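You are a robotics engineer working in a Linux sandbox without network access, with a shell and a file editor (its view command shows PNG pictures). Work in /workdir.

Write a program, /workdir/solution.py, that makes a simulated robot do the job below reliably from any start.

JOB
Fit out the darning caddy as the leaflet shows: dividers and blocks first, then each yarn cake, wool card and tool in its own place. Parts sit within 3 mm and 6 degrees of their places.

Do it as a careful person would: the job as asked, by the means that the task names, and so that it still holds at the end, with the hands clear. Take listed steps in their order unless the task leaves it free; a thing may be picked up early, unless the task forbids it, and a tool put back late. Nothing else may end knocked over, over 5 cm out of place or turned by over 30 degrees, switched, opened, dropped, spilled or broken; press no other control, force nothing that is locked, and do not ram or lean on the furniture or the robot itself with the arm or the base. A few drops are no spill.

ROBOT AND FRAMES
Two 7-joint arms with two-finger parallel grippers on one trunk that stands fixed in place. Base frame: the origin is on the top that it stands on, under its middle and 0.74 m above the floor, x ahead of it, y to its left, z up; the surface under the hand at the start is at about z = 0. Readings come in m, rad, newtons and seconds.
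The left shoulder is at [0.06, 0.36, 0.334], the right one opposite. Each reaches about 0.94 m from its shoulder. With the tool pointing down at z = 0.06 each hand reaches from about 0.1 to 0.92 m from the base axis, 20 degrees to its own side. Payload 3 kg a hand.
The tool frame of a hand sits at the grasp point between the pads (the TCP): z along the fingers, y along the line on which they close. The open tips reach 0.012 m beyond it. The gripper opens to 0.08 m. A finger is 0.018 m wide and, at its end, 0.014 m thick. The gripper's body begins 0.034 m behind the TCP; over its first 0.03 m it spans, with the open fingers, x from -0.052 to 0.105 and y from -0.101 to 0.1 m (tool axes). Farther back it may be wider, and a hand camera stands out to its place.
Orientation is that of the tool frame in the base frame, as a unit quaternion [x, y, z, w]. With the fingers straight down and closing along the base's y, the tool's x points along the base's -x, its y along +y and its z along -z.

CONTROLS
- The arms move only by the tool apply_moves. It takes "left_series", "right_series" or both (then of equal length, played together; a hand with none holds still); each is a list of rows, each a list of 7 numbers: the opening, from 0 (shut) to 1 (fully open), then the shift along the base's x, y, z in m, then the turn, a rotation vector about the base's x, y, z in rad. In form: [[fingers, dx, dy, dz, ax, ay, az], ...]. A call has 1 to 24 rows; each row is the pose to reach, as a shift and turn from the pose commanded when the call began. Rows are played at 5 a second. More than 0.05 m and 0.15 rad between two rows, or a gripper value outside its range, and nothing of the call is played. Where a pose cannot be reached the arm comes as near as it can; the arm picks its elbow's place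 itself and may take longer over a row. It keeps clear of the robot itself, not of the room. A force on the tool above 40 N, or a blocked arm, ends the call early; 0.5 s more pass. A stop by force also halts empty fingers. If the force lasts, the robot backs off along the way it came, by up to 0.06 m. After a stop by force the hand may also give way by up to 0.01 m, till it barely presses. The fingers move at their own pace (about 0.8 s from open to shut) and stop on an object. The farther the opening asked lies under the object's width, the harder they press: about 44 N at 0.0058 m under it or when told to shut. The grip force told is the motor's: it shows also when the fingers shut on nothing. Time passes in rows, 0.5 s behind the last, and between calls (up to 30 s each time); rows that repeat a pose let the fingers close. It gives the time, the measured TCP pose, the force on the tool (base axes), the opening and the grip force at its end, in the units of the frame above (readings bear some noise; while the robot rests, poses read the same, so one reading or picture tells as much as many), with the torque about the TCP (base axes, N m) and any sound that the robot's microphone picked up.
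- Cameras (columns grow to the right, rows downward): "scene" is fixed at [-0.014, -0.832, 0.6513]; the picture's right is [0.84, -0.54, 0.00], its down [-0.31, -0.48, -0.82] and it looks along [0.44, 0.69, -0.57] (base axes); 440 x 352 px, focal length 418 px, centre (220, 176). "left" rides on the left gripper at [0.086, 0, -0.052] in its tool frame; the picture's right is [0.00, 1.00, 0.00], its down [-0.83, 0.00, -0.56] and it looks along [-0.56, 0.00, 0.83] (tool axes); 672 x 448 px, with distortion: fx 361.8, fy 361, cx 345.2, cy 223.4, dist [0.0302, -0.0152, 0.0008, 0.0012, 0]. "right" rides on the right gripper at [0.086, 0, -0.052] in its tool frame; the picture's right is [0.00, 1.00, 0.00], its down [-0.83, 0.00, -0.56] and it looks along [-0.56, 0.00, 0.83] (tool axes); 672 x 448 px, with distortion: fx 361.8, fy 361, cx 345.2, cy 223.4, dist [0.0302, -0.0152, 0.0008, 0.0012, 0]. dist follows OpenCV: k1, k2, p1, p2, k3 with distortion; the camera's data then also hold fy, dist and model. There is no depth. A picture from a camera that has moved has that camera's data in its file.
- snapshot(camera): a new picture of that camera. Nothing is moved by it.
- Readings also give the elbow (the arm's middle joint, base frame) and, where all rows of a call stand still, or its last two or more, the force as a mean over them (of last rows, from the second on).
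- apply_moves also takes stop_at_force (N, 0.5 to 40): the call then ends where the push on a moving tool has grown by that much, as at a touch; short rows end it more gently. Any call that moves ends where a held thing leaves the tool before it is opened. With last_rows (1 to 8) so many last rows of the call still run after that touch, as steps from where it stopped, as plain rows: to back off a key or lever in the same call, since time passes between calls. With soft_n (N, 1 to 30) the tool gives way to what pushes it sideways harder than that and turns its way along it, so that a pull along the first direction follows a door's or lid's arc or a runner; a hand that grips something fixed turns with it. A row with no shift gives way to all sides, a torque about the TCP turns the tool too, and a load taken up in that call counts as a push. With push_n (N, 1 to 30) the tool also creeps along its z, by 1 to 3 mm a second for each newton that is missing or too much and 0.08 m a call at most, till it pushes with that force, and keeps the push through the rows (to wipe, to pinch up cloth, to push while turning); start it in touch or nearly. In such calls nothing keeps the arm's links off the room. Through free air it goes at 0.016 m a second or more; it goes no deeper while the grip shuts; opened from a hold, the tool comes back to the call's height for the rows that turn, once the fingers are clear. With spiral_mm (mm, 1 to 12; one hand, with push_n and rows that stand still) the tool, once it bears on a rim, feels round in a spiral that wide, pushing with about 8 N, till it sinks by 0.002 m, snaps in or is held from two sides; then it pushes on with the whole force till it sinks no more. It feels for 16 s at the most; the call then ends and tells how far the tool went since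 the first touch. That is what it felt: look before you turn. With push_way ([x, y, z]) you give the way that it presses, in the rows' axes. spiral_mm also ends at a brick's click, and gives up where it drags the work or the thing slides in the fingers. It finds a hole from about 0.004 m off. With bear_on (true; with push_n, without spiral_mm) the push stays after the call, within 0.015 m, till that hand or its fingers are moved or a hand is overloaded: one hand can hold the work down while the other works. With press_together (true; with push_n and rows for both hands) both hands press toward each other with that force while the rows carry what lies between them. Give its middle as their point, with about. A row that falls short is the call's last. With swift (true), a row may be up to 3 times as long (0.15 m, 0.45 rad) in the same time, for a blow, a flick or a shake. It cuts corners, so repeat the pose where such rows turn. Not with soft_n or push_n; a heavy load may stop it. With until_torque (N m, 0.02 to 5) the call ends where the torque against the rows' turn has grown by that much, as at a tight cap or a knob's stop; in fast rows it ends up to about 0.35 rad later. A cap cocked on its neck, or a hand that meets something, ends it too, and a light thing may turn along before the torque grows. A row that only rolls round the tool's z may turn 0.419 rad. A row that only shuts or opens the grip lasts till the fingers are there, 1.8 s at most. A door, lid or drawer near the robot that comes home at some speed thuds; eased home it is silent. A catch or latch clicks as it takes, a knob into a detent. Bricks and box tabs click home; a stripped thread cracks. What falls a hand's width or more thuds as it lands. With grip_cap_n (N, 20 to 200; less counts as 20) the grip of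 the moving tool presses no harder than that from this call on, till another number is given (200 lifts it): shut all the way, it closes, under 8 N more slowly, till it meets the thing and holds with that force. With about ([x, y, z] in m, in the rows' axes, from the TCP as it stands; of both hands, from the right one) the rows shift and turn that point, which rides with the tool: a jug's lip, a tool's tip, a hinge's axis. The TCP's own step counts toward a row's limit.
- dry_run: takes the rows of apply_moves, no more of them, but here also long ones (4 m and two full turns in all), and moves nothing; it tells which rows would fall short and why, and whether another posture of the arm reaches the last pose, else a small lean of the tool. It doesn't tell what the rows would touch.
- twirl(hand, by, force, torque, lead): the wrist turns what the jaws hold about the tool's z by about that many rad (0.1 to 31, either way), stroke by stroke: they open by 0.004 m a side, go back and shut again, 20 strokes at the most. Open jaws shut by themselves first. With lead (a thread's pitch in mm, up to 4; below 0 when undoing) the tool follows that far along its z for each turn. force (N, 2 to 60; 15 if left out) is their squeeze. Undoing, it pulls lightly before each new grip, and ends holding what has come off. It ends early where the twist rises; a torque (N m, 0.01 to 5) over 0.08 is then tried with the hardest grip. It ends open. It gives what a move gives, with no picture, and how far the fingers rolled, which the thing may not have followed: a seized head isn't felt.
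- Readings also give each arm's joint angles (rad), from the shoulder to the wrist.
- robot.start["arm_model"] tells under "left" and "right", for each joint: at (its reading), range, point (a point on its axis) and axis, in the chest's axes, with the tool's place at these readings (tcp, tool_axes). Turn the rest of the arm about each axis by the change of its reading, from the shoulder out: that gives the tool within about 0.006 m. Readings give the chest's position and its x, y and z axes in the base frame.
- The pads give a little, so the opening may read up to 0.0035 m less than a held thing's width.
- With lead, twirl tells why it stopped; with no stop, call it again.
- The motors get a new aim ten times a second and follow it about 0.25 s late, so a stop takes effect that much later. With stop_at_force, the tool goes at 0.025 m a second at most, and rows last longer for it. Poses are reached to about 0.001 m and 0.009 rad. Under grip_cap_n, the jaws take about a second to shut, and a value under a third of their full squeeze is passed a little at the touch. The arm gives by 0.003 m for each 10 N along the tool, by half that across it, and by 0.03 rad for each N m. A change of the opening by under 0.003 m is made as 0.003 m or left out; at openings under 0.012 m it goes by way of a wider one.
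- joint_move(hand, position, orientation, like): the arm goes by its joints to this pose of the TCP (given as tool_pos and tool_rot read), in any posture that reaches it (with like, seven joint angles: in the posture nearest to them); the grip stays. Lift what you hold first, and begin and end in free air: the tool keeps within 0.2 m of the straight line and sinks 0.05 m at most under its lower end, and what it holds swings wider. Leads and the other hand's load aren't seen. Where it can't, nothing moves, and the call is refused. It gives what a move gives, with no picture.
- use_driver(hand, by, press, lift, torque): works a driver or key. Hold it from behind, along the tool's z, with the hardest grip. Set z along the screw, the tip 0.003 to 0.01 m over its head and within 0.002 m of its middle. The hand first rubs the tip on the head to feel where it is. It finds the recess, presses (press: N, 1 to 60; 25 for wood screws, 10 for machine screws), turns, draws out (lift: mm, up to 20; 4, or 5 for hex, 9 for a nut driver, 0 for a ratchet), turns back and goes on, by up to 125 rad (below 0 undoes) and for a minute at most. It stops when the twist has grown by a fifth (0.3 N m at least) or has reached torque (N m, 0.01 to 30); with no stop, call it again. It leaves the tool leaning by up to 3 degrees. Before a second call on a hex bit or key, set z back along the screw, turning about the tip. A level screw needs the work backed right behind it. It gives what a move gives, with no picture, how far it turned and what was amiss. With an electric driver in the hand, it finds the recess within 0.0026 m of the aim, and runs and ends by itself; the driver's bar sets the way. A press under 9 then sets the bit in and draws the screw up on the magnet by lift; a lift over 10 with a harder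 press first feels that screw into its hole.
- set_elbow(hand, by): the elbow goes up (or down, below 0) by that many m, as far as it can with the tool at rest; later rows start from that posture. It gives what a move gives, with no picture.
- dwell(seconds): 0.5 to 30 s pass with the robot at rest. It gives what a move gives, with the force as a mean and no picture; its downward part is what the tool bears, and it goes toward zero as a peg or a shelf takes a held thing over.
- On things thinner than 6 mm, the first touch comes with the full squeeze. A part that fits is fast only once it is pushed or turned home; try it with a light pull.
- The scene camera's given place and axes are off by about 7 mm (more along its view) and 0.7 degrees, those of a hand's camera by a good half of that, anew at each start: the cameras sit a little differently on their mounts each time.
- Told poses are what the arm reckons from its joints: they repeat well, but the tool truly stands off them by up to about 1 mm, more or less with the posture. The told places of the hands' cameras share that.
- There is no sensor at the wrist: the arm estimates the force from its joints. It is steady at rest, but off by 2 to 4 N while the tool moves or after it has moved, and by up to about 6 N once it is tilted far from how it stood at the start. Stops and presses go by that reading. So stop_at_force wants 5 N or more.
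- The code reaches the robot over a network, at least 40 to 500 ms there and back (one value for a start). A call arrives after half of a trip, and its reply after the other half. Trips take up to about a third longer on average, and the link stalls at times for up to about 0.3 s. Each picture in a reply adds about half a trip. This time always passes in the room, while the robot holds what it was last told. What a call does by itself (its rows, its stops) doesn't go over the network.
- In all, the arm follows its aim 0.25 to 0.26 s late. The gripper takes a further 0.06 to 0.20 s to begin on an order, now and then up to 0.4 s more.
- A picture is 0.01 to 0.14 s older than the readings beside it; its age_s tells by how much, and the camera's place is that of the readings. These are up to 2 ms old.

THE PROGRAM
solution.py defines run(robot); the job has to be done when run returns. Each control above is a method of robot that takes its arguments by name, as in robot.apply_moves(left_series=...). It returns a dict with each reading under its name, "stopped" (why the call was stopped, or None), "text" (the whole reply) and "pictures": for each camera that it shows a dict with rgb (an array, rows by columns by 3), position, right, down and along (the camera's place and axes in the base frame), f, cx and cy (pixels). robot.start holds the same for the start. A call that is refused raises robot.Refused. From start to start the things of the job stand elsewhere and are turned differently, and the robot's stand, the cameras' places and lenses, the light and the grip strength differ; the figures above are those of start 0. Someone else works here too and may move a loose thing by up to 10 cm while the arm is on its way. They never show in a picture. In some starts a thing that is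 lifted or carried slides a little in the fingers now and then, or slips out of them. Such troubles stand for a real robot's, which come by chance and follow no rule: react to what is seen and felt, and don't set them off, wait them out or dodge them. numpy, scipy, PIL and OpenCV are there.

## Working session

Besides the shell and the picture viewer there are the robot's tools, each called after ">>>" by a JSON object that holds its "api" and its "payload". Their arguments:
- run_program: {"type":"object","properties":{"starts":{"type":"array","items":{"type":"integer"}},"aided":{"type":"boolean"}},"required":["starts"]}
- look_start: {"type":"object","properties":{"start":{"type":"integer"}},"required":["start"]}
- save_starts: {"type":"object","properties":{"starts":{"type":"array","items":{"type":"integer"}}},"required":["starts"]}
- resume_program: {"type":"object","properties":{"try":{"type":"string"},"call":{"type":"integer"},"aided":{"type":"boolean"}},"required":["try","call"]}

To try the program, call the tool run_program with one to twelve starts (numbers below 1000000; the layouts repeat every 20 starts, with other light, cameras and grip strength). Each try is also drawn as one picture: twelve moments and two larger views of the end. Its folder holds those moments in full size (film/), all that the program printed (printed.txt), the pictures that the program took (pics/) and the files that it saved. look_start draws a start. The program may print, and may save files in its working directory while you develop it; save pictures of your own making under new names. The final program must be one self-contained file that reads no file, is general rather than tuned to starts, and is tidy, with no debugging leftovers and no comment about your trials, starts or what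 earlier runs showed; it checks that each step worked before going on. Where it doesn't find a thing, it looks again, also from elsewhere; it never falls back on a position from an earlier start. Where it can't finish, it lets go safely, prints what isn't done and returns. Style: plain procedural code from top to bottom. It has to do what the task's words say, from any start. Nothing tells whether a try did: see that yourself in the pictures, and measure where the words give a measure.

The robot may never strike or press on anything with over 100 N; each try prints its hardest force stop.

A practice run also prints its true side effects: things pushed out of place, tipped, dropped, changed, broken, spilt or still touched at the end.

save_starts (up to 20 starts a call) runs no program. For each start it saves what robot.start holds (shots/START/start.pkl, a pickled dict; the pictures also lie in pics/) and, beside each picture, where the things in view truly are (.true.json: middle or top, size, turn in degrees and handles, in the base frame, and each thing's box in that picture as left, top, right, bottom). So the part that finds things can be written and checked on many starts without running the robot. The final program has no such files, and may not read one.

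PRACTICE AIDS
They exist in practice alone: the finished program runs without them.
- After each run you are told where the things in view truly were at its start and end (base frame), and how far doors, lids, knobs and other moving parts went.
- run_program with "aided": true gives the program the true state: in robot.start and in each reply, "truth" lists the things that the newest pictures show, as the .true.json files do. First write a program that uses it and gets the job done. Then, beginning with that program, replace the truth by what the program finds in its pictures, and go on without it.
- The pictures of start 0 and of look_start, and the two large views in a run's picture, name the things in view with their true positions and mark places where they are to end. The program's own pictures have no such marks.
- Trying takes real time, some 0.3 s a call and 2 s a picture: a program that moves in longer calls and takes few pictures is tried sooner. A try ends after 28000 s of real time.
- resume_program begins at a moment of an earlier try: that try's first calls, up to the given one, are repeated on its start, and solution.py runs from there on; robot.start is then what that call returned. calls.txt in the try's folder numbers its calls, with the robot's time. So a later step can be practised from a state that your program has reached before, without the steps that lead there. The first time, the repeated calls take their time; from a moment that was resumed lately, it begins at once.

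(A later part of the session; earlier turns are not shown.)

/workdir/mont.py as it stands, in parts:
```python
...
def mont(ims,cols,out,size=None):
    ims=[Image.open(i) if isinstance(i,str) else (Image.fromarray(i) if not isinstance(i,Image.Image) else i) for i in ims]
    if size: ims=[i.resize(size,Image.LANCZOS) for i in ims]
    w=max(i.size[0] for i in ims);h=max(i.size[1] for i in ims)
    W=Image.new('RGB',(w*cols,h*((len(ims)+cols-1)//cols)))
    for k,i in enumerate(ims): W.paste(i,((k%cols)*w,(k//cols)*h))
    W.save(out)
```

```bash
cd /workdir; cat solution.py; echo ------; cat meas.py; echo -----; cat mont.py
```

```text
import numpy as np, pickle, time
from scipy.spatial.transform import Rotation as Rot
DOWN = Rot.from_quat([0,1,0,0])
def ori(yaw=0., pitch=0.):
    return Rot.from_euler('z', yaw, degrees=True)*Rot.from_euler('y', pitch, degrees=True)*DOWN
def extra(r):
    return ' | '.join(l for l in r['text'].split('\n') if not l.startswith(('left_','right_','chest','t:','left joints','right joints')))
S={}; log=[]
def init(robot):
    S['robot']=robot; S['r']=robot.start; S['g']={'left':1.0,'right':1.0}; S['a']={'left':(0,0),'right':(0,0)}
def go(h,p,yaw,pitch=0,g=None,step=0.04,**kw):
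    if g is not None: S['g'][h]=g
    r=S['r']; y0,p0_=S['a'][h]
    p0=np.array(r[h+'_tool_pos']); R0=Rot.from_quat(r[h+'_tool_rot'])
    d=np.array(p)-p0
    n=int(max(np.linalg.norm(d)/step,np.hypot(yaw-y0,pitch-p0_)/7.5))+1
    assert n<=24
    rows=[[float(x) for x in [S['g'][h],*(d*k/n),*(ori(y0+(yaw-y0)*k/n,p0_+(pitch-p0_)*k/n)*R0.inv()).as_rotvec()]] for k in range(1,n+1)]
    r=S['robot'].apply_moves(**{h+'_series':rows},**kw)
    e=np.linalg.norm(np.array(r[h+'_tool_pos'])-p)
    if e>0.002 or extra(r): print('move',h,np.round(p,3),yaw,pitch,r[h+'_tool_pos'],r['t'],extra(r)[:300])
    S['r']=r; S['a'][h]=(yaw,pitch)
    return r
def grip(h,g,**kw):
    S['g'][h]=g
    r=S['robot'].apply_moves(**{h+'_series':[[g,0,0,0,0,0,0]]*2},**kw); S['r']=r
    print('grip',h,g,r[h+'_opening'],r[h+'_grip_force'],r[h+'_force'],r[h+'_tool_pos'],extra(r))
def snap(h,name):
    s=S['robot'].snapshot(camera=h); log.append((name,h,s,S['r']))
def look(h,target,dist,yaw,pitch,name):
    R=ori(yaw,pitch)
    along=R.apply([-0.56,0,0.83]); along/=np.linalg.norm(along)
    p=np.array(target)-along*dist-R.apply([0.086,0,-0.052])
    go(h,p,yaw,pitch); snap(h,name)
def run(robot):
    init(robot)
    tr=robot.start['truth']; ld=[t for t in tr if t['name']=='long divider'][0]['centre']
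    C=[ld[0]-0.023,ld[1]-0.29,0.03]
    def at(h,cam,yaw,pitch,name):
        R=ori(yaw,pitch); go(h,np.array(cam)-R.apply([0.086,0,-0.052]),yaw,pitch); S['r']=robot.dwell(seconds=1.2); snap(h,name)
    def lk(h,target,dist,yaw,pitch,name):
        R=ori(yaw,pitch); along=R.apply([-0.56,0,0.83]); at(h,np.array(target)-along*dist,yaw,pitch,name)
    for h,s in (('left',1),('right',-1)):
        p=np.array(S['r'][h+'_tool_pos']); go(h,[p[0],p[1],0.36],0)
    go('left',[0.33,0.62,0.35],20)
    for h,s in (('right',-1),('left',1)):
        for y in (0.45,0.22,0.0): at(h,[0.37,s*y,0.44],0,25,'survey')
        for yaw,pitch,d in [(0,30,0.26),(0,0,0.28),(80,10,0.24),(160,10,0.24)]:
            lk(h,C,d,-s*yaw,pitch,'caddy')
        if h=='right': go(h,[0.42,-0.1,0.3],60); lk(h,[C[0]+0.27,C[1]-0.08,0.09],0.28,0,-5,'leaflet')
        go(h,[0.42,s*0.25,0.33],-s*40); go(h,[0.33,s*0.62,0.35],s*20)
    pickle.dump([(n,h,s) for n,h,s,r in log]+[('start',None,robot.start)],open('log.pkl','wb'))
------
import numpy as np, cv2, pickle
from scipy.spatial.transform import Rotation as Rot
from scipy.optimize import least_squares
np.set_printoptions(precision=2,suppress=True,linewidth=200)
def pose(p=(0,0,0),r=(0,0,0)):
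    T=np.eye(4);T[:3,:3]=Rot.from_rotvec(r).as_matrix();T[:3,3]=p;return T
def tr(T,P): return P@T[:3,:3].T+T[:3,3]
def mkview(pic):
    R=np.column_stack([pic['right'],pic['down'],pic['along']]);u,_,v=np.linalg.svd(R);T=np.eye(4);T[:3,:3]=u@v;T[:3,3]=pic['position']
    return dict(rgb=pic['rgb'],img=cv2.GaussianBlur(pic['rgb'].astype(np.float32),(0,0),0.7),told=T,T=T.copy(),K=(pic['f'],pic.get('fy',pic['f']),pic['cx'],pic['cy']),dist=pic.get('dist',np.zeros(5)))
def proj(v,P,T=None):
    T=v['T'] if T is None else T
    Q=(P-T[:3,3])@T[:3,:3];x=Q[...,0]/Q[...,2];y=Q[...,1]/Q[...,2]
    k1,k2,p1,p2,k3=v['dist'];r=np.minimum(x*x+y*y,2);g=1+r*(k1+r*(k2+r*k3))
    fx,fy,cx,cy=v['K']
    return np.stack([fx*(x*g+2*p1*x*y+p2*(r+2*x*x))+cx,fy*(y*g+p1*(r+2*y*y)+2*p2*x*y)+cy],-1)
def hidden(c,P,boxes,eps=0.0008):
    out=np.zeros(len(P),bool)
    for T,lo,hi in boxes:
        Ti=np.linalg.inv(T);o=tr(Ti,c[None])[0];d=tr(Ti,P)-o;d[np.abs(d)<1e-9]=1e-9
        a=(np.array(lo)+2e-4-o)/d;b=(np.array(hi)-2e-4-o)/d
        t0=np.minimum(a,b).max(1);t1=np.maximum(a,b).min(1)
        out|=(t0<t1)&(t0<1)&(t1>0)
    return out
def profiles(v,uv,n,k):
    s=np.arange(-k-1,k+1.01,0.5);t=np.stack([-n[:,1],n[:,0]],1)
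    acc=0
    for a in (-2,-1,0,1,2):
        q=(uv+a*t)[:,None]+s[None,:,None]*n[:,None]
        acc=acc+cv2.remap(v['img'],q[...,0].astype(np.float32),q[...,1].astype(np.float32),cv2.INTER_CUBIC,borderMode=cv2.BORDER_REPLICATE)/5
    g=np.linalg.norm(acc[:,2:]-acc[:,:-2],axis=2)
    return s[1:-1],g
def search(v,uv,n,k):
    s,g=profiles(v,uv,n,k)
    pk=(g[:,1:-1]>=g[:,:-2])&(g[:,1:-1]>g[:,2:])
    sc=np.where(pk,np.sqrt(g[:,1:-1])*np.exp(-0.5*(s[1:-1]/(0.6*k))**2),0)
    j=sc.argmax(1)+1;i=np.arange(len(uv))
    a,b,c=g[i,j-1],g[i,j],g[i,j+1]
    return s[j]+0.25*(a-c)/np.minimum(a-2*b+c,-1e-6),b*(sc.max(1)>0)
def segs(L,step=0.003,N=None):
    P=[];D=[];I=[];NN=[]
    for k,(a,b) in enumerate(L):
        a=np.array(a,float);b=np.array(b,float);l=np.linalg.norm(b-a)
        n=N[k] if N else max(1,int(l/step));NN.append(n)
        f=(np.arange(n)+1)/(n+1)
        P.append(a+f[:,None]*(b-a));D.append(np.tile((b-a)/l,(n,1)));I+= [k]*n
    return np.vstack(P),np.vstack(D),np.array(I),NN
def loop(pts): return [(pts[i],pts[(i+1)%len(pts)]) for i in range(len(pts))]
def rect(x0,x1,y0,y1,z): return loop([(x0,y0,z),(x1,y0,z),(x1,y1,z),(x0,y1,z)])
def boxe(x0,x1,y0,y1,z0,z1,bottom=True): return rect(x0,x1,y0,y1,z1)+(rect(x0,x1,y0,y1,z0) if bottom else [])+[((x,y,z0),(x,y,z1)) for x in (x0,x1) for y in (y0,y1)]
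def circ(x,y,z,r,n=24):
    a=np.arange(n)*2*np.pi/n;e=0.01
    return [((x+r*np.cos(t-e),y+r*np.sin(t-e),z),(x+r*np.cos(t+e),y+r*np.sin(t+e),z)) for t in a]
def fingers(v,uv): return (uv[:,1]>325)&((uv[:,0]<225)|(uv[:,0]>465))
def solve(views,model,p0,free,cal,free_cal=False,pv=(0.5,0.1),ks=(10,6,4,3,2,2),out=None,extra_boxes=[]):
    """model(p) -> segments (mm, local), boxes (mm), pose"""
    p=dict(p0);nv=len(views);hands=sorted({v['hand'] for v in views})
    x=np.concatenate([[p[k] for k in free],*[cal[h] for h in hands],np.zeros(6*nv)]);nf=len(free);nh=len(hands)
    c0=x[nf:nf+6*nh].copy()
    def unpack(x):
        q=dict(p);q.update(zip(free,x[:nf]))
        Ts=[]
        for i,v in enumerate(views):
            c=x[nf+6*hands.index(v['hand']):][:6]+x[nf+6*nh+6*i:][:6]
            Ts.append(v['told']@pose(c[:3]/1000,np.radians(c[3:])))
        return q,Ts
    for k in ks:
        q,Ts=unpack(x);L,B,M=model(q);P,D,I,N=segs(L,3.0);W=tr(M,P/1000);Dw=D@M[:3,:3].T
        obs=[]
        for v,T in zip(views,Ts):
            v['T']=T;uv=proj(v,W);t=proj(v,W+1e-4*Dw)-uv;tl=np.linalg.norm(t,axis=1);t/=tl[:,None];n=np.stack([-t[:,1],t[:,0]],1)
            ok=(uv[:,0]>6)&(uv[:,0]<665)&(uv[:,1]>6)&(uv[:,1]<441)&~fingers(v,uv)&~hidden(T[:3,3],W,[(M,np.array(a)/1000,np.array(b)/1000) for a,b in B]+extra_boxes)&(tl>0.03)
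            ix=np.where(ok)[0];d,g=search(v,uv[ix],n[ix],k);w=np.clip((g-3)/15,0,1)
            obs.append((ix,uv[ix]+d[:,None]*n[ix],n[ix],w))
        def res(x):
            q,Ts=unpack(x);L,B,M=model(q);W=tr(M,segs(L,N=N)[0]/1000)
            return np.concatenate([w*((proj(v,W[ix],T)-m)*n).sum(1) for v,T,(ix,m,n,w) in zip(views,Ts,obs)])
        pri=np.concatenate([np.full(nf,1e-3),np.tile([1/4]*3+[1/0.4]*3,nh)*(1 if free_cal else 1e3),np.tile([1/pv[0]]*3+[1/pv[1]]*3,nv)])*2
        xr=np.concatenate([x[:nf],np.zeros(6*nh) if free_cal else c0,np.zeros(6*nv)])
        r=res(x);J=np.column_stack([(res(x+1e-3*e)-r)/1e-3 for e in np.eye(len(x))]);dx=np.zeros(len(x))
        for it in range(8):
            w=1/(1+((r+J@dx)/max(0.4,k/(4+it)))**2)
            dx=np.linalg.solve(J.T@(J*w[:,None])+np.diag(pri**2),-J.T@(w*r)-pri**2*(x-xr))
        x=x+dx
    q,Ts=unpack(x);r=res(x)
    print({k:round(float(q[k]),2) for k in free},'mad',round(float(np.median(np.abs(r[r!=0]))),3))
    if free_cal:
        for i,h in enumerate(hands): cal[h]=x[nf+6*i:][:6].copy();print(h,cal[h])
        print(x[nf+6*nh:].reshape(-1,6))
    if out:
        from mont import mont
        L,B,M=model(q);W=tr(M,segs(L,N=N)[0]/1000);ims=[]
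        for v,T,(ix,m,n,w) in zip(views,Ts,obs):
            uv=proj(v,W[ix],T);lo=np.maximum(uv.min(0)-15,0).astype(int);hi=(uv.max(0)+15).astype(int);c=v['rgb'][lo[1]:hi[1],lo[0]:hi[0]];z=min(640/c.shape[1],440/c.shape[0])
            im=cv2.resize(c,None,fx=z,fy=z,interpolation=cv2.INTER_CUBIC)
            for a in (uv-lo+0.5)*z-0.5: cv2.circle(im,(int(round(a[0])),int(round(a[1]))),1,(0,255,0),-1)
            ims.append(im)
        mont(ims[:6],3,out)
    return q
def place(q): return pose((q['x']/1000,q['y']/1000,q['z']/1000),(0,0,np.radians(q['yaw'])))
-----
import sys
from PIL import Image
def mont(ims,cols,out,size=None):
    ims=[Image.open(i) if isinstance(i,str) else (Image.fromarray(i) if not isinstance(i,Image.Image) else i) for i in ims]
    if size: ims=[i.resize(size,Image.LANCZOS) for i in ims]
    w=max(i.size[0] for i in ims);h=max(i.size[1] for i in ims)
    W=Image.new('RGB',(w*cols,h*((len(ims)+cols-1)//cols)))
    for k,i in enumerate(ims): W.paste(i,((k%cols)*w,(k//cols)*h))
    W.save(out)
```

```bash
cd /workdir; python3 -c "
import pickle
from mont import mont
L=pickle.load(open('runs/009_start3/log.pkl','rb'))
print([(n,h) for n,h,s in L])
ims=[s['pictures'][h]['rgb'][::-1,::-1] for n,h,s in L if h]
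mont([ims[i] for i in (0,1,2,8,9,10,3,7,11)],3,'v/a.png')
for t in L[-1][2]['truth']: print(t)
" | cut -c1-260
```

```text
[('survey', 'right'), ('survey', 'right'), ('survey', 'right'), ('caddy', 'right'), ('caddy', 'right'), ('caddy', 'right'), ('caddy', 'right'), ('leaflet', 'right'), ('survey', 'left'), ('survey', 'left'), ('survey', 'left'), ('caddy', 'left'), ('caddy', 'left
{'name': 'long divider', 'centre': [0.378, 0.36, 0.039], 'size': [0.183, 0.004, 0.052], 'yaw': -90.0, 'tilt': 0, 'foot_top_z': [0.013, 0.065]}
{'name': 'short divider', 'centre': [0.34, 0.36, 0.038], 'size': [0.131, 0.004, 0.05], 'yaw': -90.0, 'tilt': 0, 'foot_top_z': [0.013, 0.063]}
{'name': 'short divider', 'centre': [0.302, 0.36, 0.038], 'size': [0.131, 0.004, 0.05], 'yaw': -90.0, 'tilt': 0, 'foot_top_z': [0.013, 0.063]}
{'name': 'yarn cake', 'centre': [0.555, 0.321, 0.033], 'size': [0.049, 0.049, 0.048], 'yaw': 92.0, 'tilt': 0, 'foot_top_z': [0.009, 0.057]}
{'name': 'yarn cake', 'centre': [0.551, 0.444, 0.033], 'size': [0.049, 0.049, 0.048], 'yaw': 167.0, 'tilt': 0, 'foot_top_z': [0.009, 0.057]}
{'name': 'yarn cake', 'centre': [0.473, 0.22, 0.033], 'size': [0.049, 0.049, 0.048], 'yaw': 91.0, 'tilt': 0, 'foot_top_z': [0.009, 0.057]}
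{'name': 'slotted block', 'centre': [0.511, 0.102, 0.031], 'size': [0.054, 0.058, 0.044], 'yaw': 164.0, 'tilt': 0, 'foot_top_z': [0.009, 0.053]}
{'name': 'drilled block', 'centre': [0.489, 0.012, 0.031], 'size': [0.054, 0.058, 0.044], 'yaw': 21.0, 'tilt': 0, 'foot_top_z': [0.009, 0.053]}
{'name': 'small darning mushroom', 'centre': [0.642, -0.204, 0.017], 'size': [0.05, 0.05, 0.084], 'yaw': 68.0, 'tilt': 102, 'foot_top_z': [-0.026, 0.06]}
{'name': 'darning wool card', 'centre': [0.474, -0.251, 0.044], 'size': [0.044, 0.007, 0.062], 'yaw': -90.0, 'tilt': 3, 'foot_top_z': [0.013, 0.075]}
{'name': 'darning wool card', 'centre': [0.474, -0.119, 0.044], 'size': [0.044, 0.007, 0.062], 'yaw': -90.0, 'tilt': 3, 'foot_top_z': [0.013, 0.075]}
{'name': 'darning wool card', 'centre': [0.474, -0.185, 0.044], 'size': [0.044, 0.007, 0.062], 'yaw': -90.0, 'tilt': 3, 'foot_top_z': [0.013, 0.075]}
{'name': 'short loom pick', 'centre': [0.345, -0.236, 0.058], 'size': [0.012, 0.012, 0.09], 'yaw': -90.0, 'tilt': 0, 'foot_top_z': [0.013, 0.103]}
{'name': 'short crochet hook', 'centre': [0.345, -0.104, 0.058], 'size': [0.012, 0.012, 0.09], 'yaw': -90.0, 'tilt': 0, 'foot_top_z': [0.013, 0.103]}
{'name': 'latch hook', 'centre': [0.345, -0.192, 0.058], 'size': [0.012, 0.012, 0.09], 'yaw': -90.0, 'tilt': 0, 'foot_top_z': [0.013, 0.103]}
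{'name': 'needle case', 'centre': [0.345, -0.148, 0.05], 'size': [0.016, 0.016, 0.073], 'yaw': -90.0, 'tilt': 0, 'foot_top_z': [0.013, 0.086]}
```

View /workdir/v/a.png

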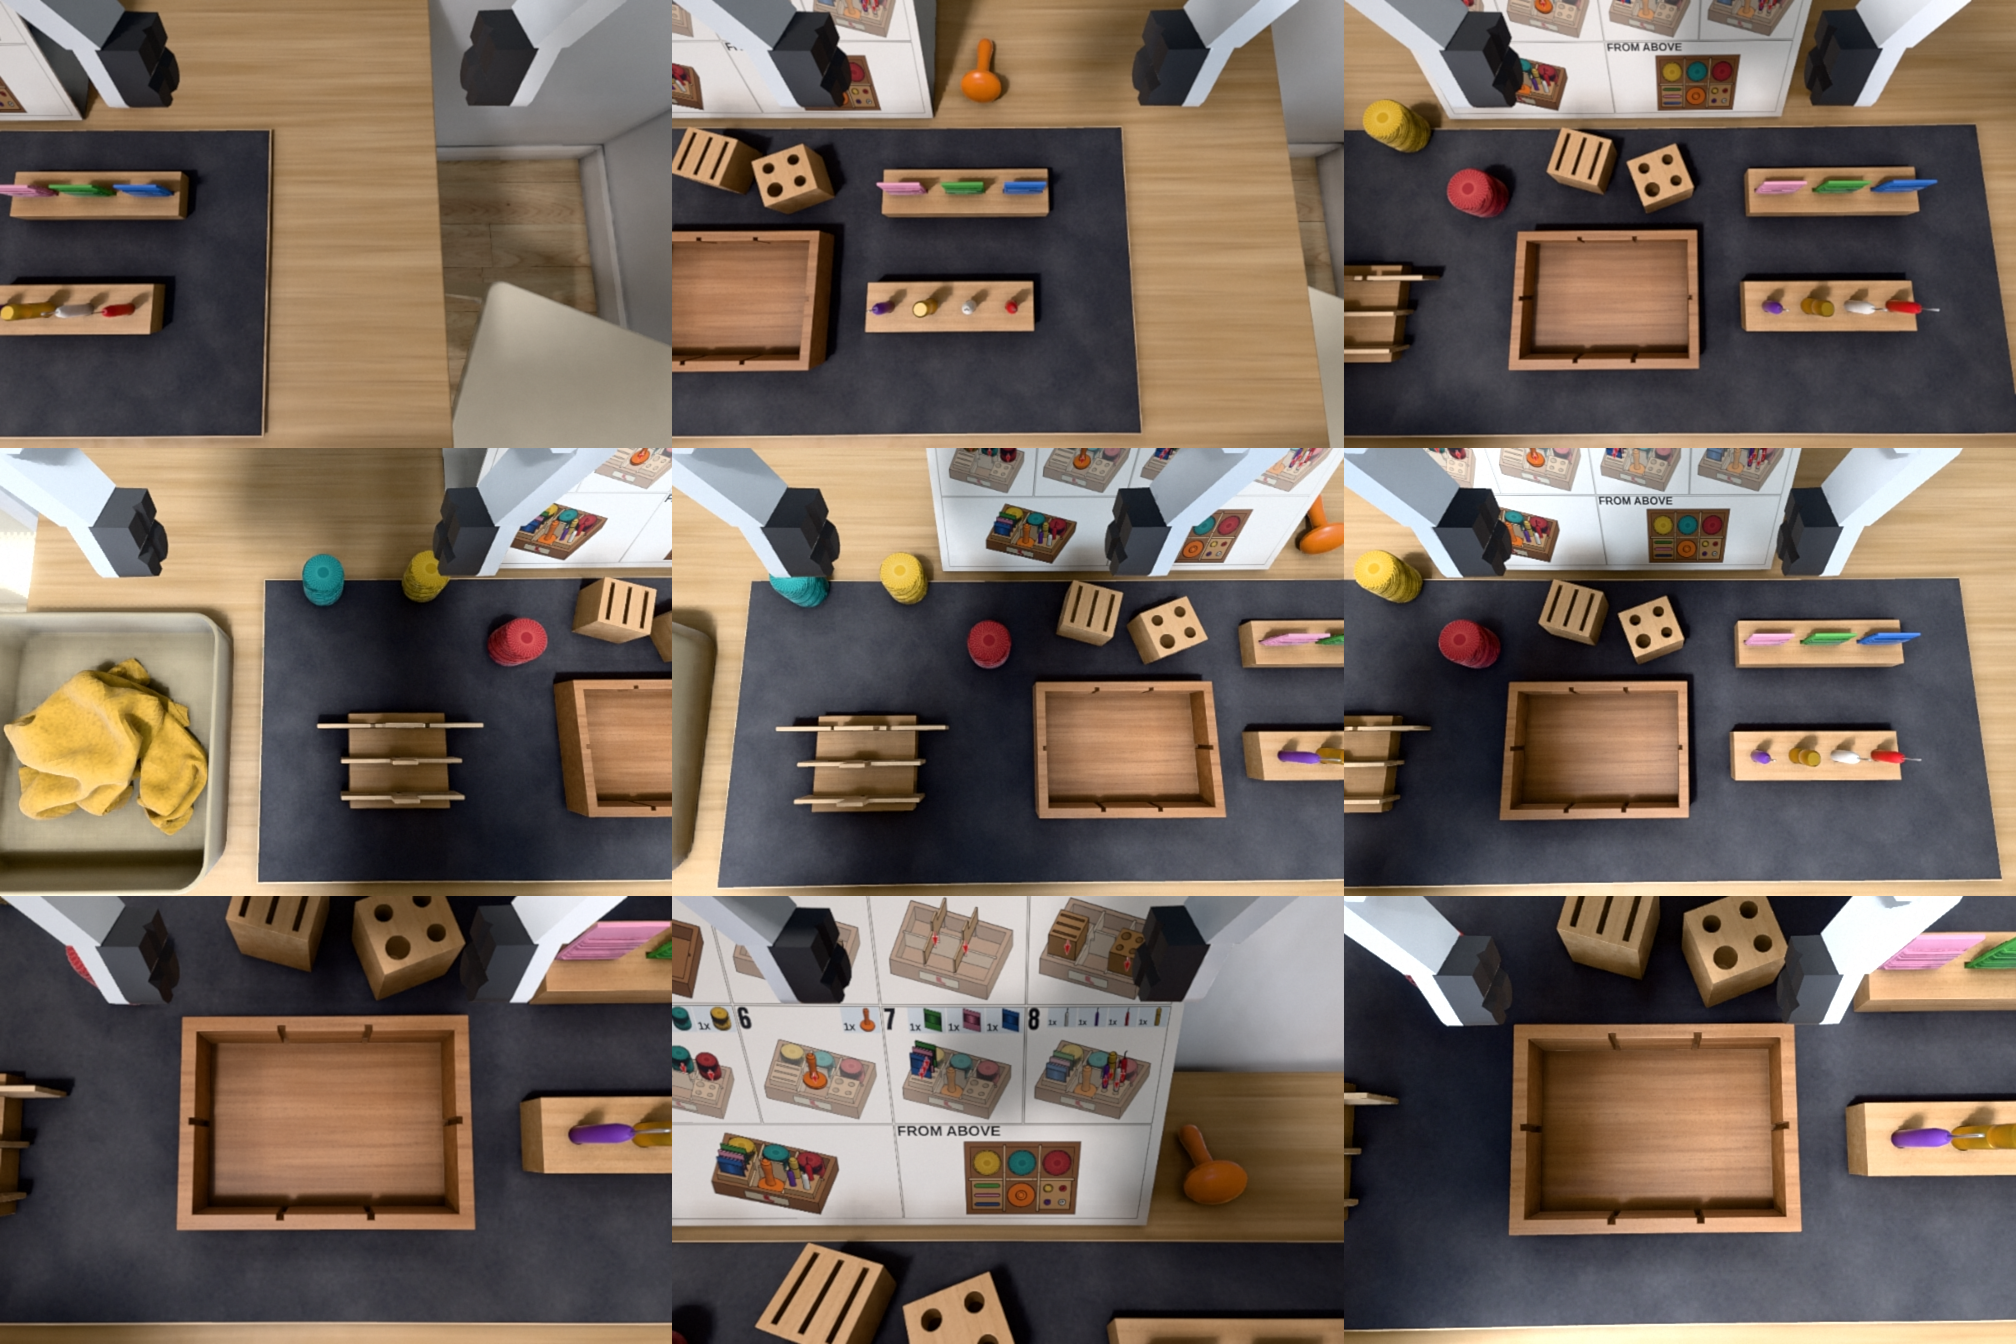

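>>> {"api": "run_program", "payload": {"starts": [20,25,26,28,29,37,41], "aided": true}}

```text
start 20: the program ran to its end; ended at 98 s after 53 calls; force stops 0; side effects: none; picture: runs/010_start20/film.png
truly, at the start (base frame, m): long divider middle [0.378, 0.21, 0.039], turned -90.0 degrees; short divider middle [0.34, 0.21, 0.038], turned -90.0 degrees; short divider middle [0.302, 0.21, 0.038], turned -90.0 degrees; yarn cake middle [0.524, 0.213, 0.033], turned 123.0 degrees; yarn cake middle [0.533, 0.333, 0.033], turned 70.0 degrees; yarn cake middle [0.509, 0.042, 0.033], turned -94.0 degrees; slotted block middle [0.5, -0.03, 0.031], turned -90.0 degrees; drilled block middle [0.505, -0.155, 0.031], turned -134.0 degrees; small darning mushroom middle [0.372, -0.526, 0.051], turned 39.0 degrees; darning wool card middle [0.474, -0.401, 0.044], turned -90.0 degrees; darning wool card middle [0.474, -0.269, 0.044], turned -90.0 degrees; darning wool card middle [0.474, -0.335, 0.044], turned -90.0 degrees; short loom pick middle [0.345, -0.386, 0.058], turned -90.0 degrees; short crochet hook middle [0.345, -0.254, 0.058], turned -90.0 degrees; latch hook middle [0.345, -0.342, 0.058], turned -90.0 degrees; needle case middle [0.345, -0.298, 0.05], turned -90.0 degrees
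truly, at the end (base frame, m): long divider middle [0.378, 0.21, 0.039], turned -90.0 degrees; short divider middle [0.34, 0.21, 0.038], turned -90.0 degrees; short divider middle [0.302, 0.21, 0.038], turned -90.0 degrees; yarn cake middle [0.509, 0.042, 0.033], turned -94.0 degrees; slotted block middle [0.5, -0.03, 0.031], turned -90.0 degrees; drilled block middle [0.505, -0.155, 0.031], turned -134.0 degrees; small darning mushroom middle [0.372, -0.526, 0.051], turned 39.0 degrees; darning wool card middle [0.474, -0.401, 0.044], turned -90.0 degrees; darning wool card middle [0.474, -0.269, 0.044], turned -90.0 degrees; darning wool card middle [0.474, -0.335, 0.044], turned -90.0 degrees; short loom pick middle [0.345, -0.386, 0.058], turned -90.0 degrees; short crochet hook middle [0.345, -0.254, 0.058], turned -90.0 degrees; latch hook middle [0.345, -0.342, 0.058], turned -90.0 degrees; needle case middle [0.345, -0.298, 0.05], turned -90.0 degrees; tool stand middle [0.345, -0.32, 0.023], turned -90.0 degrees

start 25: the program ran to its end; ended at 93 s after 53 calls; force stops 0; side effects: none; picture: runs/010_start25/film.png
truly, at the start (base frame, m): long divider middle [0.328, 0.26, 0.039], turned -90.0 degrees; short divider middle [0.29, 0.26, 0.038], turned -90.0 degrees; short divider middle [0.252, 0.26, 0.038], turned -90.0 degrees; yarn cake middle [0.501, 0.347, 0.033], turned 156.0 degrees; yarn cake middle [0.401, 0.398, 0.033], turned -17.0 degrees; yarn cake middle [0.423, 0.054, 0.033], turned 108.0 degrees; slotted block middle [0.455, -0.04, 0.031], turned 86.0 degrees; drilled block middle [0.472, -0.135, 0.031], turned 0.0 degrees; small darning mushroom middle [0.337, -0.506, 0.044], turned 40.0 degrees;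 darning wool card middle [0.424, -0.351, 0.044], turned -90.0 degrees; darning wool card middle [0.424, -0.219, 0.044], turned -90.0 degrees; darning wool card middle [0.424, -0.285, 0.044], turned -90.0 degrees; short loom pick middle [0.295, -0.336, 0.058], turned -90.0 degrees; short crochet hook middle [0.295, -0.204, 0.058], turned -90.0 degrees; latch hook middle [0.295, -0.292, 0.058], turned -90.0 degrees; needle case middle [0.295, -0.248, 0.05], turned -90.0 degrees
truly, at the end (base frame, m): long divider middle [0.328, 0.26, 0.039], turned -90.0 degrees; short divider middle [0.29, 0.26, 0.038], turned -90.0 degrees; short divider middle [0.252, 0.26, 0.038], turned -90.0 degrees; yarn cake middle [0.501, 0.347, 0.033], turned 156.0 degrees; yarn cake middle [0.401, 0.398, 0.033], turned -17.0 degrees; yarn cake middle [0.423, 0.054, 0.033], turned 108.0 degrees; slotted block middle [0.455, -0.04, 0.031], turned 86.0 degrees; drilled block middle [0.472, -0.135, 0.031], turned 0.0 degrees; small darning mushroom middle [0.337, -0.506, 0.044], turned 40.0 degrees; darning wool card middle [0.424, -0.351, 0.044], turned -90.0 degrees; darning wool card middle [0.424, -0.219, 0.044], turned -90.0 degrees; darning wool card middle [0.424, -0.285, 0.044], turned -90.0 degrees; short loom pick middle [0.295, -0.336, 0.058], turned -90.0 degrees; short crochet hook middle [0.295, -0.204, 0.058], turned -90.0 degrees; latch hook middle [0.295, -0.292, 0.058], turned -90.0 degrees; needle case middle [0.295, -0.248, 0.05], turned -90.0 degrees

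start 26: the program ran to its end; ended at 90 s after 53 calls; force stops 0; side effects: none; picture: runs/010_start26/film.png
truly, at the start (base frame, m): long divider middle [0.328, 0.26, 0.039], turned -90.0 degrees; short divider middle [0.29, 0.26, 0.038], turned -90.0 degrees; short divider middle [0.252, 0.26, 0.038], turned -90.0 degrees; yarn cake middle [0.511, 0.341, 0.033], turned -88.0 degrees; yarn cake middle [0.502, 0.262, 0.033], turned 103.0 degrees; yarn cake middle [0.37, 0.119, 0.033], turned 118.0 degrees; slotted block middle [0.454, 0.074, 0.031], turned 146.0 degrees; drilled block middle [0.45, -0.08, 0.031], turned -90.0 degrees; small darning mushroom middle [0.297, -0.543, 0.042], turned -27.0 degrees; darning wool card middle [0.424, -0.351, 0.044], turned -90.0 degrees; darning wool card middle [0.424, -0.219, 0.044], turned -90.0 degrees; darning wool card middle [0.424, -0.285, 0.044], turned -90.0 degrees; short loom pick middle [0.295, -0.336, 0.058], turned -90.0 degrees; short crochet hook middle [0.295, -0.204, 0.058], turned -90.0 degrees; latch hook middle [0.295, -0.292, 0.058], turned -90.0 degrees; needle case middle [0.295, -0.248, 0.05], turned -90.0 degrees
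truly, at the end (base frame, m): long divider middle [0.328, 0.26, 0.039], turned -90.0 degrees; short divider middle [0.29, 0.26, 0.038], turned -90.0 degrees; short divider middle [0.252, 0.26, 0.038], turned -90.0 degrees; yarn cake middle [0.511, 0.341, 0.033], turned -88.0 degrees; yarn cake middle [0.502, 0.262, 0.033], turned 103.0 degrees; yarn cake middle [0.37, 0.119, 0.033], turned 118.0 degrees; slotted block middle [0.454, 0.074, 0.031], turned 146.0 degrees; drilled block middle [0.45, -0.08, 0.031], turned -90.0 degrees; small darning mushroom middle [0.297, -0.543, 0.042], turned -27.0 degrees; darning wool card middle [0.424, -0.351, 0.044], turned -90.0 degrees; darning wool card middle [0.424, -0.219, 0.044], turned -90.0 degrees; darning wool card middle [0.424, -0.285, 0.044], turned -90.0 degrees; short loom pick middle [0.295, -0.336, 0.058], turned -90.0 degrees; short crochet hook middle [0.295, -0.204, 0.058], turned -90.0 degrees; latch hook middle [0.295, -0.292, 0.058], turned -90.0 degrees; needle case middle [0.295, -0.248, 0.05], turned -90.0 degrees
move left [0.426 0.45  0.357] 0 25 [0.4243, 0.4514, 0.3566] 54.1

start 28: the program ran to its end; ended at 93 s after 53 calls; force stops 0; side effects: none; picture: runs/010_start28/film.png
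truly, at the start (base frame, m): long divider middle [0.378, 0.36, 0.039], turned -90.0 degrees; short divider middle [0.34, 0.36, 0.038], turned -90.0 degrees; short divider middle [0.302, 0.36, 0.038], turned -90.0 degrees; yarn cake middle [0.463, 0.403, 0.033], turned 159.0 degrees; yarn cake middle [0.557, 0.353, 0.033], turned 14.0 degrees; yarn cake middle [0.506, 0.273, 0.033], turned -155.0 degrees; slotted block middle [0.527, 0.136, 0.031], turned -8.0 degrees; drilled block middle [0.508, 0.027, 0.031], turned -143.0 degrees; small darning mushroom middle [0.453, -0.452, 0.017], turned -47.0 degrees; darning wool card middle [0.474, -0.251, 0.044], turned -90.0 degrees; darning wool card middle [0.474, -0.119, 0.044], turned -90.0 degrees; darning wool card middle [0.474, -0.185, 0.044], turned -90.0 degrees; short loom pick middle [0.345, -0.236, 0.058], turned -90.0 degrees; short crochet hook middle [0.345, -0.104, 0.058], turned -90.0 degrees; latch hook middle [0.345, -0.192, 0.058], turned -90.0 degrees; needle case middle [0.345, -0.148, 0.05], turned -90.0 degrees
truly, at the end (base frame, m): long divider middle [0.378, 0.36, 0.039], turned -90.0 degrees; short divider middle [0.34, 0.36, 0.038], turned -90.0 degrees; short divider middle [0.302, 0.36, 0.038], turned -90.0 degrees; yarn cake middle [0.463, 0.403, 0.033], turned 159.0 degrees; yarn cake middle [0.557, 0.353, 0.033], turned 14.0 degrees; yarn cake middle [0.506, 0.273, 0.033], turned -155.0 degrees; slotted block middle [0.527, 0.136, 0.031], turned -8.0 degrees; drilled block middle [0.508, 0.027, 0.031], turned -143.0 degrees; small darning mushroom middle [0.453, -0.452, 0.017], turned -47.0 degrees; darning wool card middle [0.474, -0.251, 0.044], turned -90.0 degrees; darning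 wool card middle [0.474, -0.119, 0.044], turned -90.0 degrees; darning wool card middle [0.474, -0.185, 0.044], turned -90.0 degrees; short loom pick middle [0.345, -0.236, 0.058], turned -90.0 degrees; short crochet hook middle [0.345, -0.104, 0.058], turned -90.0 degrees; latch hook middle [0.345, -0.192, 0.058], turned -90.0 degrees; needle case middle [0.345, -0.148, 0.05], turned -90.0 degrees

start 29: the program ran to its end; ended at 102 s after 53 calls; force stops 0; side effects: none; picture: runs/010_start29/film.png
truly, at the start (base frame, m): long divider middle [0.378, 0.31, 0.039], turned -90.0 degrees; short divider middle [0.34, 0.31, 0.038], turned -90.0 degrees; short divider middle [0.302, 0.31, 0.038], turned -90.0 degrees; yarn cake middle [0.439, 0.281, 0.033], turned -146.0 degrees; yarn cake middle [0.515, 0.378, 0.033], turned -132.0 degrees; yarn cake middle [0.465, 0.19, 0.033], turned -22.0 degrees; slotted block middle [0.473, 0.111, 0.031], turned 167.0 degrees; drilled block middle [0.486, -0.015, 0.031], turned 10.0 degrees; small darning mushroom middle [0.363, -0.374, 0.051], turned 144.0 degrees; darning wool card middle [0.473, -0.301, 0.044], turned -90.0 degrees; darning wool card middle [0.473, -0.169, 0.044], turned -90.0 degrees; darning wool card middle [0.473, -0.235, 0.044], turned -90.0 degrees; short loom pick middle [0.345, -0.286, 0.058], turned -90.0 degrees; short crochet hook middle [0.345, -0.154, 0.058], turned -90.0 degrees; latch hook middle [0.345, -0.242, 0.058], turned -90.0 degrees; needle case middle [0.345, -0.198, 0.05], turned -90.0 degrees
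truly, at the end (base frame, m): long divider middle [0.378, 0.31, 0.039], turned -90.0 degrees; yarn cake middle [0.439, 0.281, 0.033], turned -146.0 degrees; yarn cake middle [0.465, 0.19, 0.033], turned -22.0 degrees; slotted block middle [0.473, 0.111, 0.031], turned 167.0 degrees; drilled block middle [0.486, -0.015, 0.031], turned 10.0 degrees; small darning mushroom middle [0.363, -0.374, 0.051], turned 144.0 degrees; darning wool card middle [0.473, -0.301, 0.044], turned -90.0 degrees; darning wool card middle [0.473, -0.169, 0.044], turned -90.0 degrees; darning wool card middle [0.473, -0.235, 0.044], turned -90.0 degrees; short loom pick middle [0.345, -0.286, 0.058], turned -90.0 degrees; short crochet hook middle [0.345, -0.154, 0.058], turned -90.0 degrees; latch hook middle [0.345, -0.242, 0.058], turned -90.0 degrees; needle case middle [0.345, -0.198, 0.05], turned -90.0 degrees; canvas basket middle [0.36, 0.634, 0.035], turned -90.0 degrees

start 37: the program ran to its end; ended at 95 s after 53 calls; force stops 0; side effects: none; picture: runs/010_start37/film.png
truly, at the start (base frame, m): long divider middle [0.328, 0.41, 0.039], turned -90.0 degrees; short divider middle [0.29, 0.41, 0.038], turned -90.0 degrees; short divider middle [0.252, 0.41, 0.038], turned -90.0 degrees; yarn cake middle [0.42, 0.377, 0.033], turned -105.0 degrees; yarn cake middle [0.507, 0.488, 0.033], turned -45.0 degrees; yarn cake middle [0.392, 0.26, 0.033], turned -80.0 degrees; slotted block middle [0.472, 0.2, 0.031], turned -101.0 degrees; drilled block middle [0.448, 0.02, 0.031], turned -138.0 degrees; small darning mushroom middle [0.492, -0.194, 0.051], turned 174.0 degrees; darning wool card middle [0.423, -0.201, 0.044], turned -90.0 degrees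; darning wool card middle [0.423, -0.069, 0.044], turned -90.0 degrees; darning wool card middle [0.423, -0.135, 0.044], turned -90.0 degrees; short loom pick middle [0.295, -0.186, 0.058], turned -90.0 degrees; short crochet hook middle [0.295, -0.054, 0.058], turned -90.0 degrees; latch hook middle [0.295, -0.142, 0.058], turned -90.0 degrees; needle case middle [0.295, -0.098, 0.05], turned -90.0 degrees
truly, at the end (base frame, m): long divider middle [0.328, 0.41, 0.039], turned -90.0 degrees; short divider middle [0.29, 0.41, 0.038], turned -90.0 degrees; short divider middle [0.252, 0.41, 0.038], turned -90.0 degrees; yarn cake middle [0.42, 0.377, 0.033], turned -105.0 degrees; yarn cake middle [0.507, 0.488, 0.033], turned -45.0 degrees; yarn cake middle [0.392, 0.26, 0.033], turned -80.0 degrees; slotted block middle [0.472, 0.2, 0.031], turned -101.0 degrees; drilled block middle [0.448, 0.02, 0.031], turned -138.0 degrees; small darning mushroom middle [0.492, -0.194, 0.051], turned 174.0 degrees; darning wool card middle [0.423, -0.201, 0.044], turned -90.0 degrees; darning wool card middle [0.423, -0.069, 0.044], turned -90.0 degrees; darning wool card middle [0.423, -0.135, 0.044], turned -90.0 degrees; short loom pick middle [0.295, -0.186, 0.058], turned -90.0 degrees; short crochet hook middle [0.295, -0.054, 0.058], turned -90.0 degrees; latch hook middle [0.295, -0.142, 0.058], turned -90.0 degrees; needle case middle [0.295, -0.098, 0.05], turned -90.0 degrees
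move left [0.426 0.45  0.357] 0 25 [0.4253, 0.4521, 0.3562] 56.5

start 41: the program ran to its end; ended at 87 s after 53 calls; force stops 0; side effects: none; picture: runs/010_start41/film.png
truly, at the start (base frame, m): long divider middle [0.328, 0.26, 0.039], turned -90.0 degrees; short divider middle [0.29, 0.26, 0.038], turned -90.0 degrees; short divider middle [0.252, 0.26, 0.038], turned -90.0 degrees; yarn cake middle [0.433, 0.214, 0.033], turned 90.0 degrees; yarn cake middle [0.38, 0.375, 0.033], turned -131.0 degrees; yarn cake middle [0.425, 0.15, 0.033], turned -90.0 degrees; slotted block middle [0.445, 0.063, 0.031], turned 41.0 degrees; drilled block middle [0.454, -0.123, 0.031], turned -171.0 degrees; small darning mushroom middle [0.393, -0.427, 0.051], turned 132.0 degrees; darning wool card middle [0.423, -0.351, 0.044], turned -90.0 degrees; darning wool card middle [0.423, -0.219, 0.044], turned -90.0 degrees; darning wool card middle [0.423, -0.285, 0.044], turned -90.0 degrees; short loom pick middle [0.295, -0.336, 0.058], turned -90.0 degrees; short crochet hook middle [0.295, -0.204, 0.058], turned -90.0 degrees; latch hook middle [0.295, -0.292, 0.058], turned -90.0 degrees; needle case middle [0.295, -0.248, 0.05], turned -90.0 degrees
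truly, at the end (base frame, m): long divider middle [0.328, 0.26, 0.039], turned -90.0 degrees; short divider middle [0.29, 0.26, 0.038], turned -90.0 degrees; short divider middle [0.252, 0.26, 0.038], turned -90.0 degrees; yarn cake middle [0.433, 0.214, 0.033], turned 90.0 degrees; yarn cake middle [0.38, 0.375, 0.033], turned -131.0 degrees; yarn cake middle [0.425, 0.15, 0.033], turned -90.0 degrees; slotted block middle [0.445, 0.063, 0.031], turned 41.0 degrees; drilled block middle [0.454, -0.123, 0.031], turned -171.0 degrees; small darning mushroom middle [0.393, -0.427, 0.051], turned 132.0 degrees; darning wool card middle [0.423, -0.351, 0.044], turned -90.0 degrees; darning wool card middle [0.423, -0.219, 0.044], turned -90.0 degrees; darning wool card middle [0.423, -0.285, 0.044], turned -90.0 degrees; short loom pick middle [0.295, -0.336, 0.058], turned -90.0 degrees; short crochet hook middle [0.295, -0.204, 0.058], turned -90.0 degrees; latch hook middle [0.295, -0.292, 0.058], turned -90.0 degrees; needle case middle [0.295, -0.248, 0.05], turned -90.0 degrees
```

```bash
cd /workdir; cat > ds.py <<'E'
import pickle,glob
def datasets():
    return sorted(glob.glob('/workdir/runs/009_*/log.pkl')+glob.glob('/workdir/runs/010_*/log.pkl'))
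E
python3 -c "
import pickle,cv2,numpy as np
from ds import *
from mont import mont
ims=[]
for f in datasets():
    L=pickle.load(open(f,'rb'))
    ims.append([s['pictures'][h]['rgb'][::-1,::-1][90:400,0:600].copy() for n,h,s in L if n=='leaflet'][0])
mont(ims,3,'v/a.png')
L=pickle.load(open('runs/009_start3/log.pkl','rb'))
a=L[1][2]['pictures']['right']['rgb'][::-1,::-1][25:115,265:355]
b=L[7][2]['pictures']['right']['rgb'][::-1,::-1][215:325,490:600]
mont([a.copy(),b.copy()],2,'v/b.png',(540,540))
"
```

```text
(no output)
```

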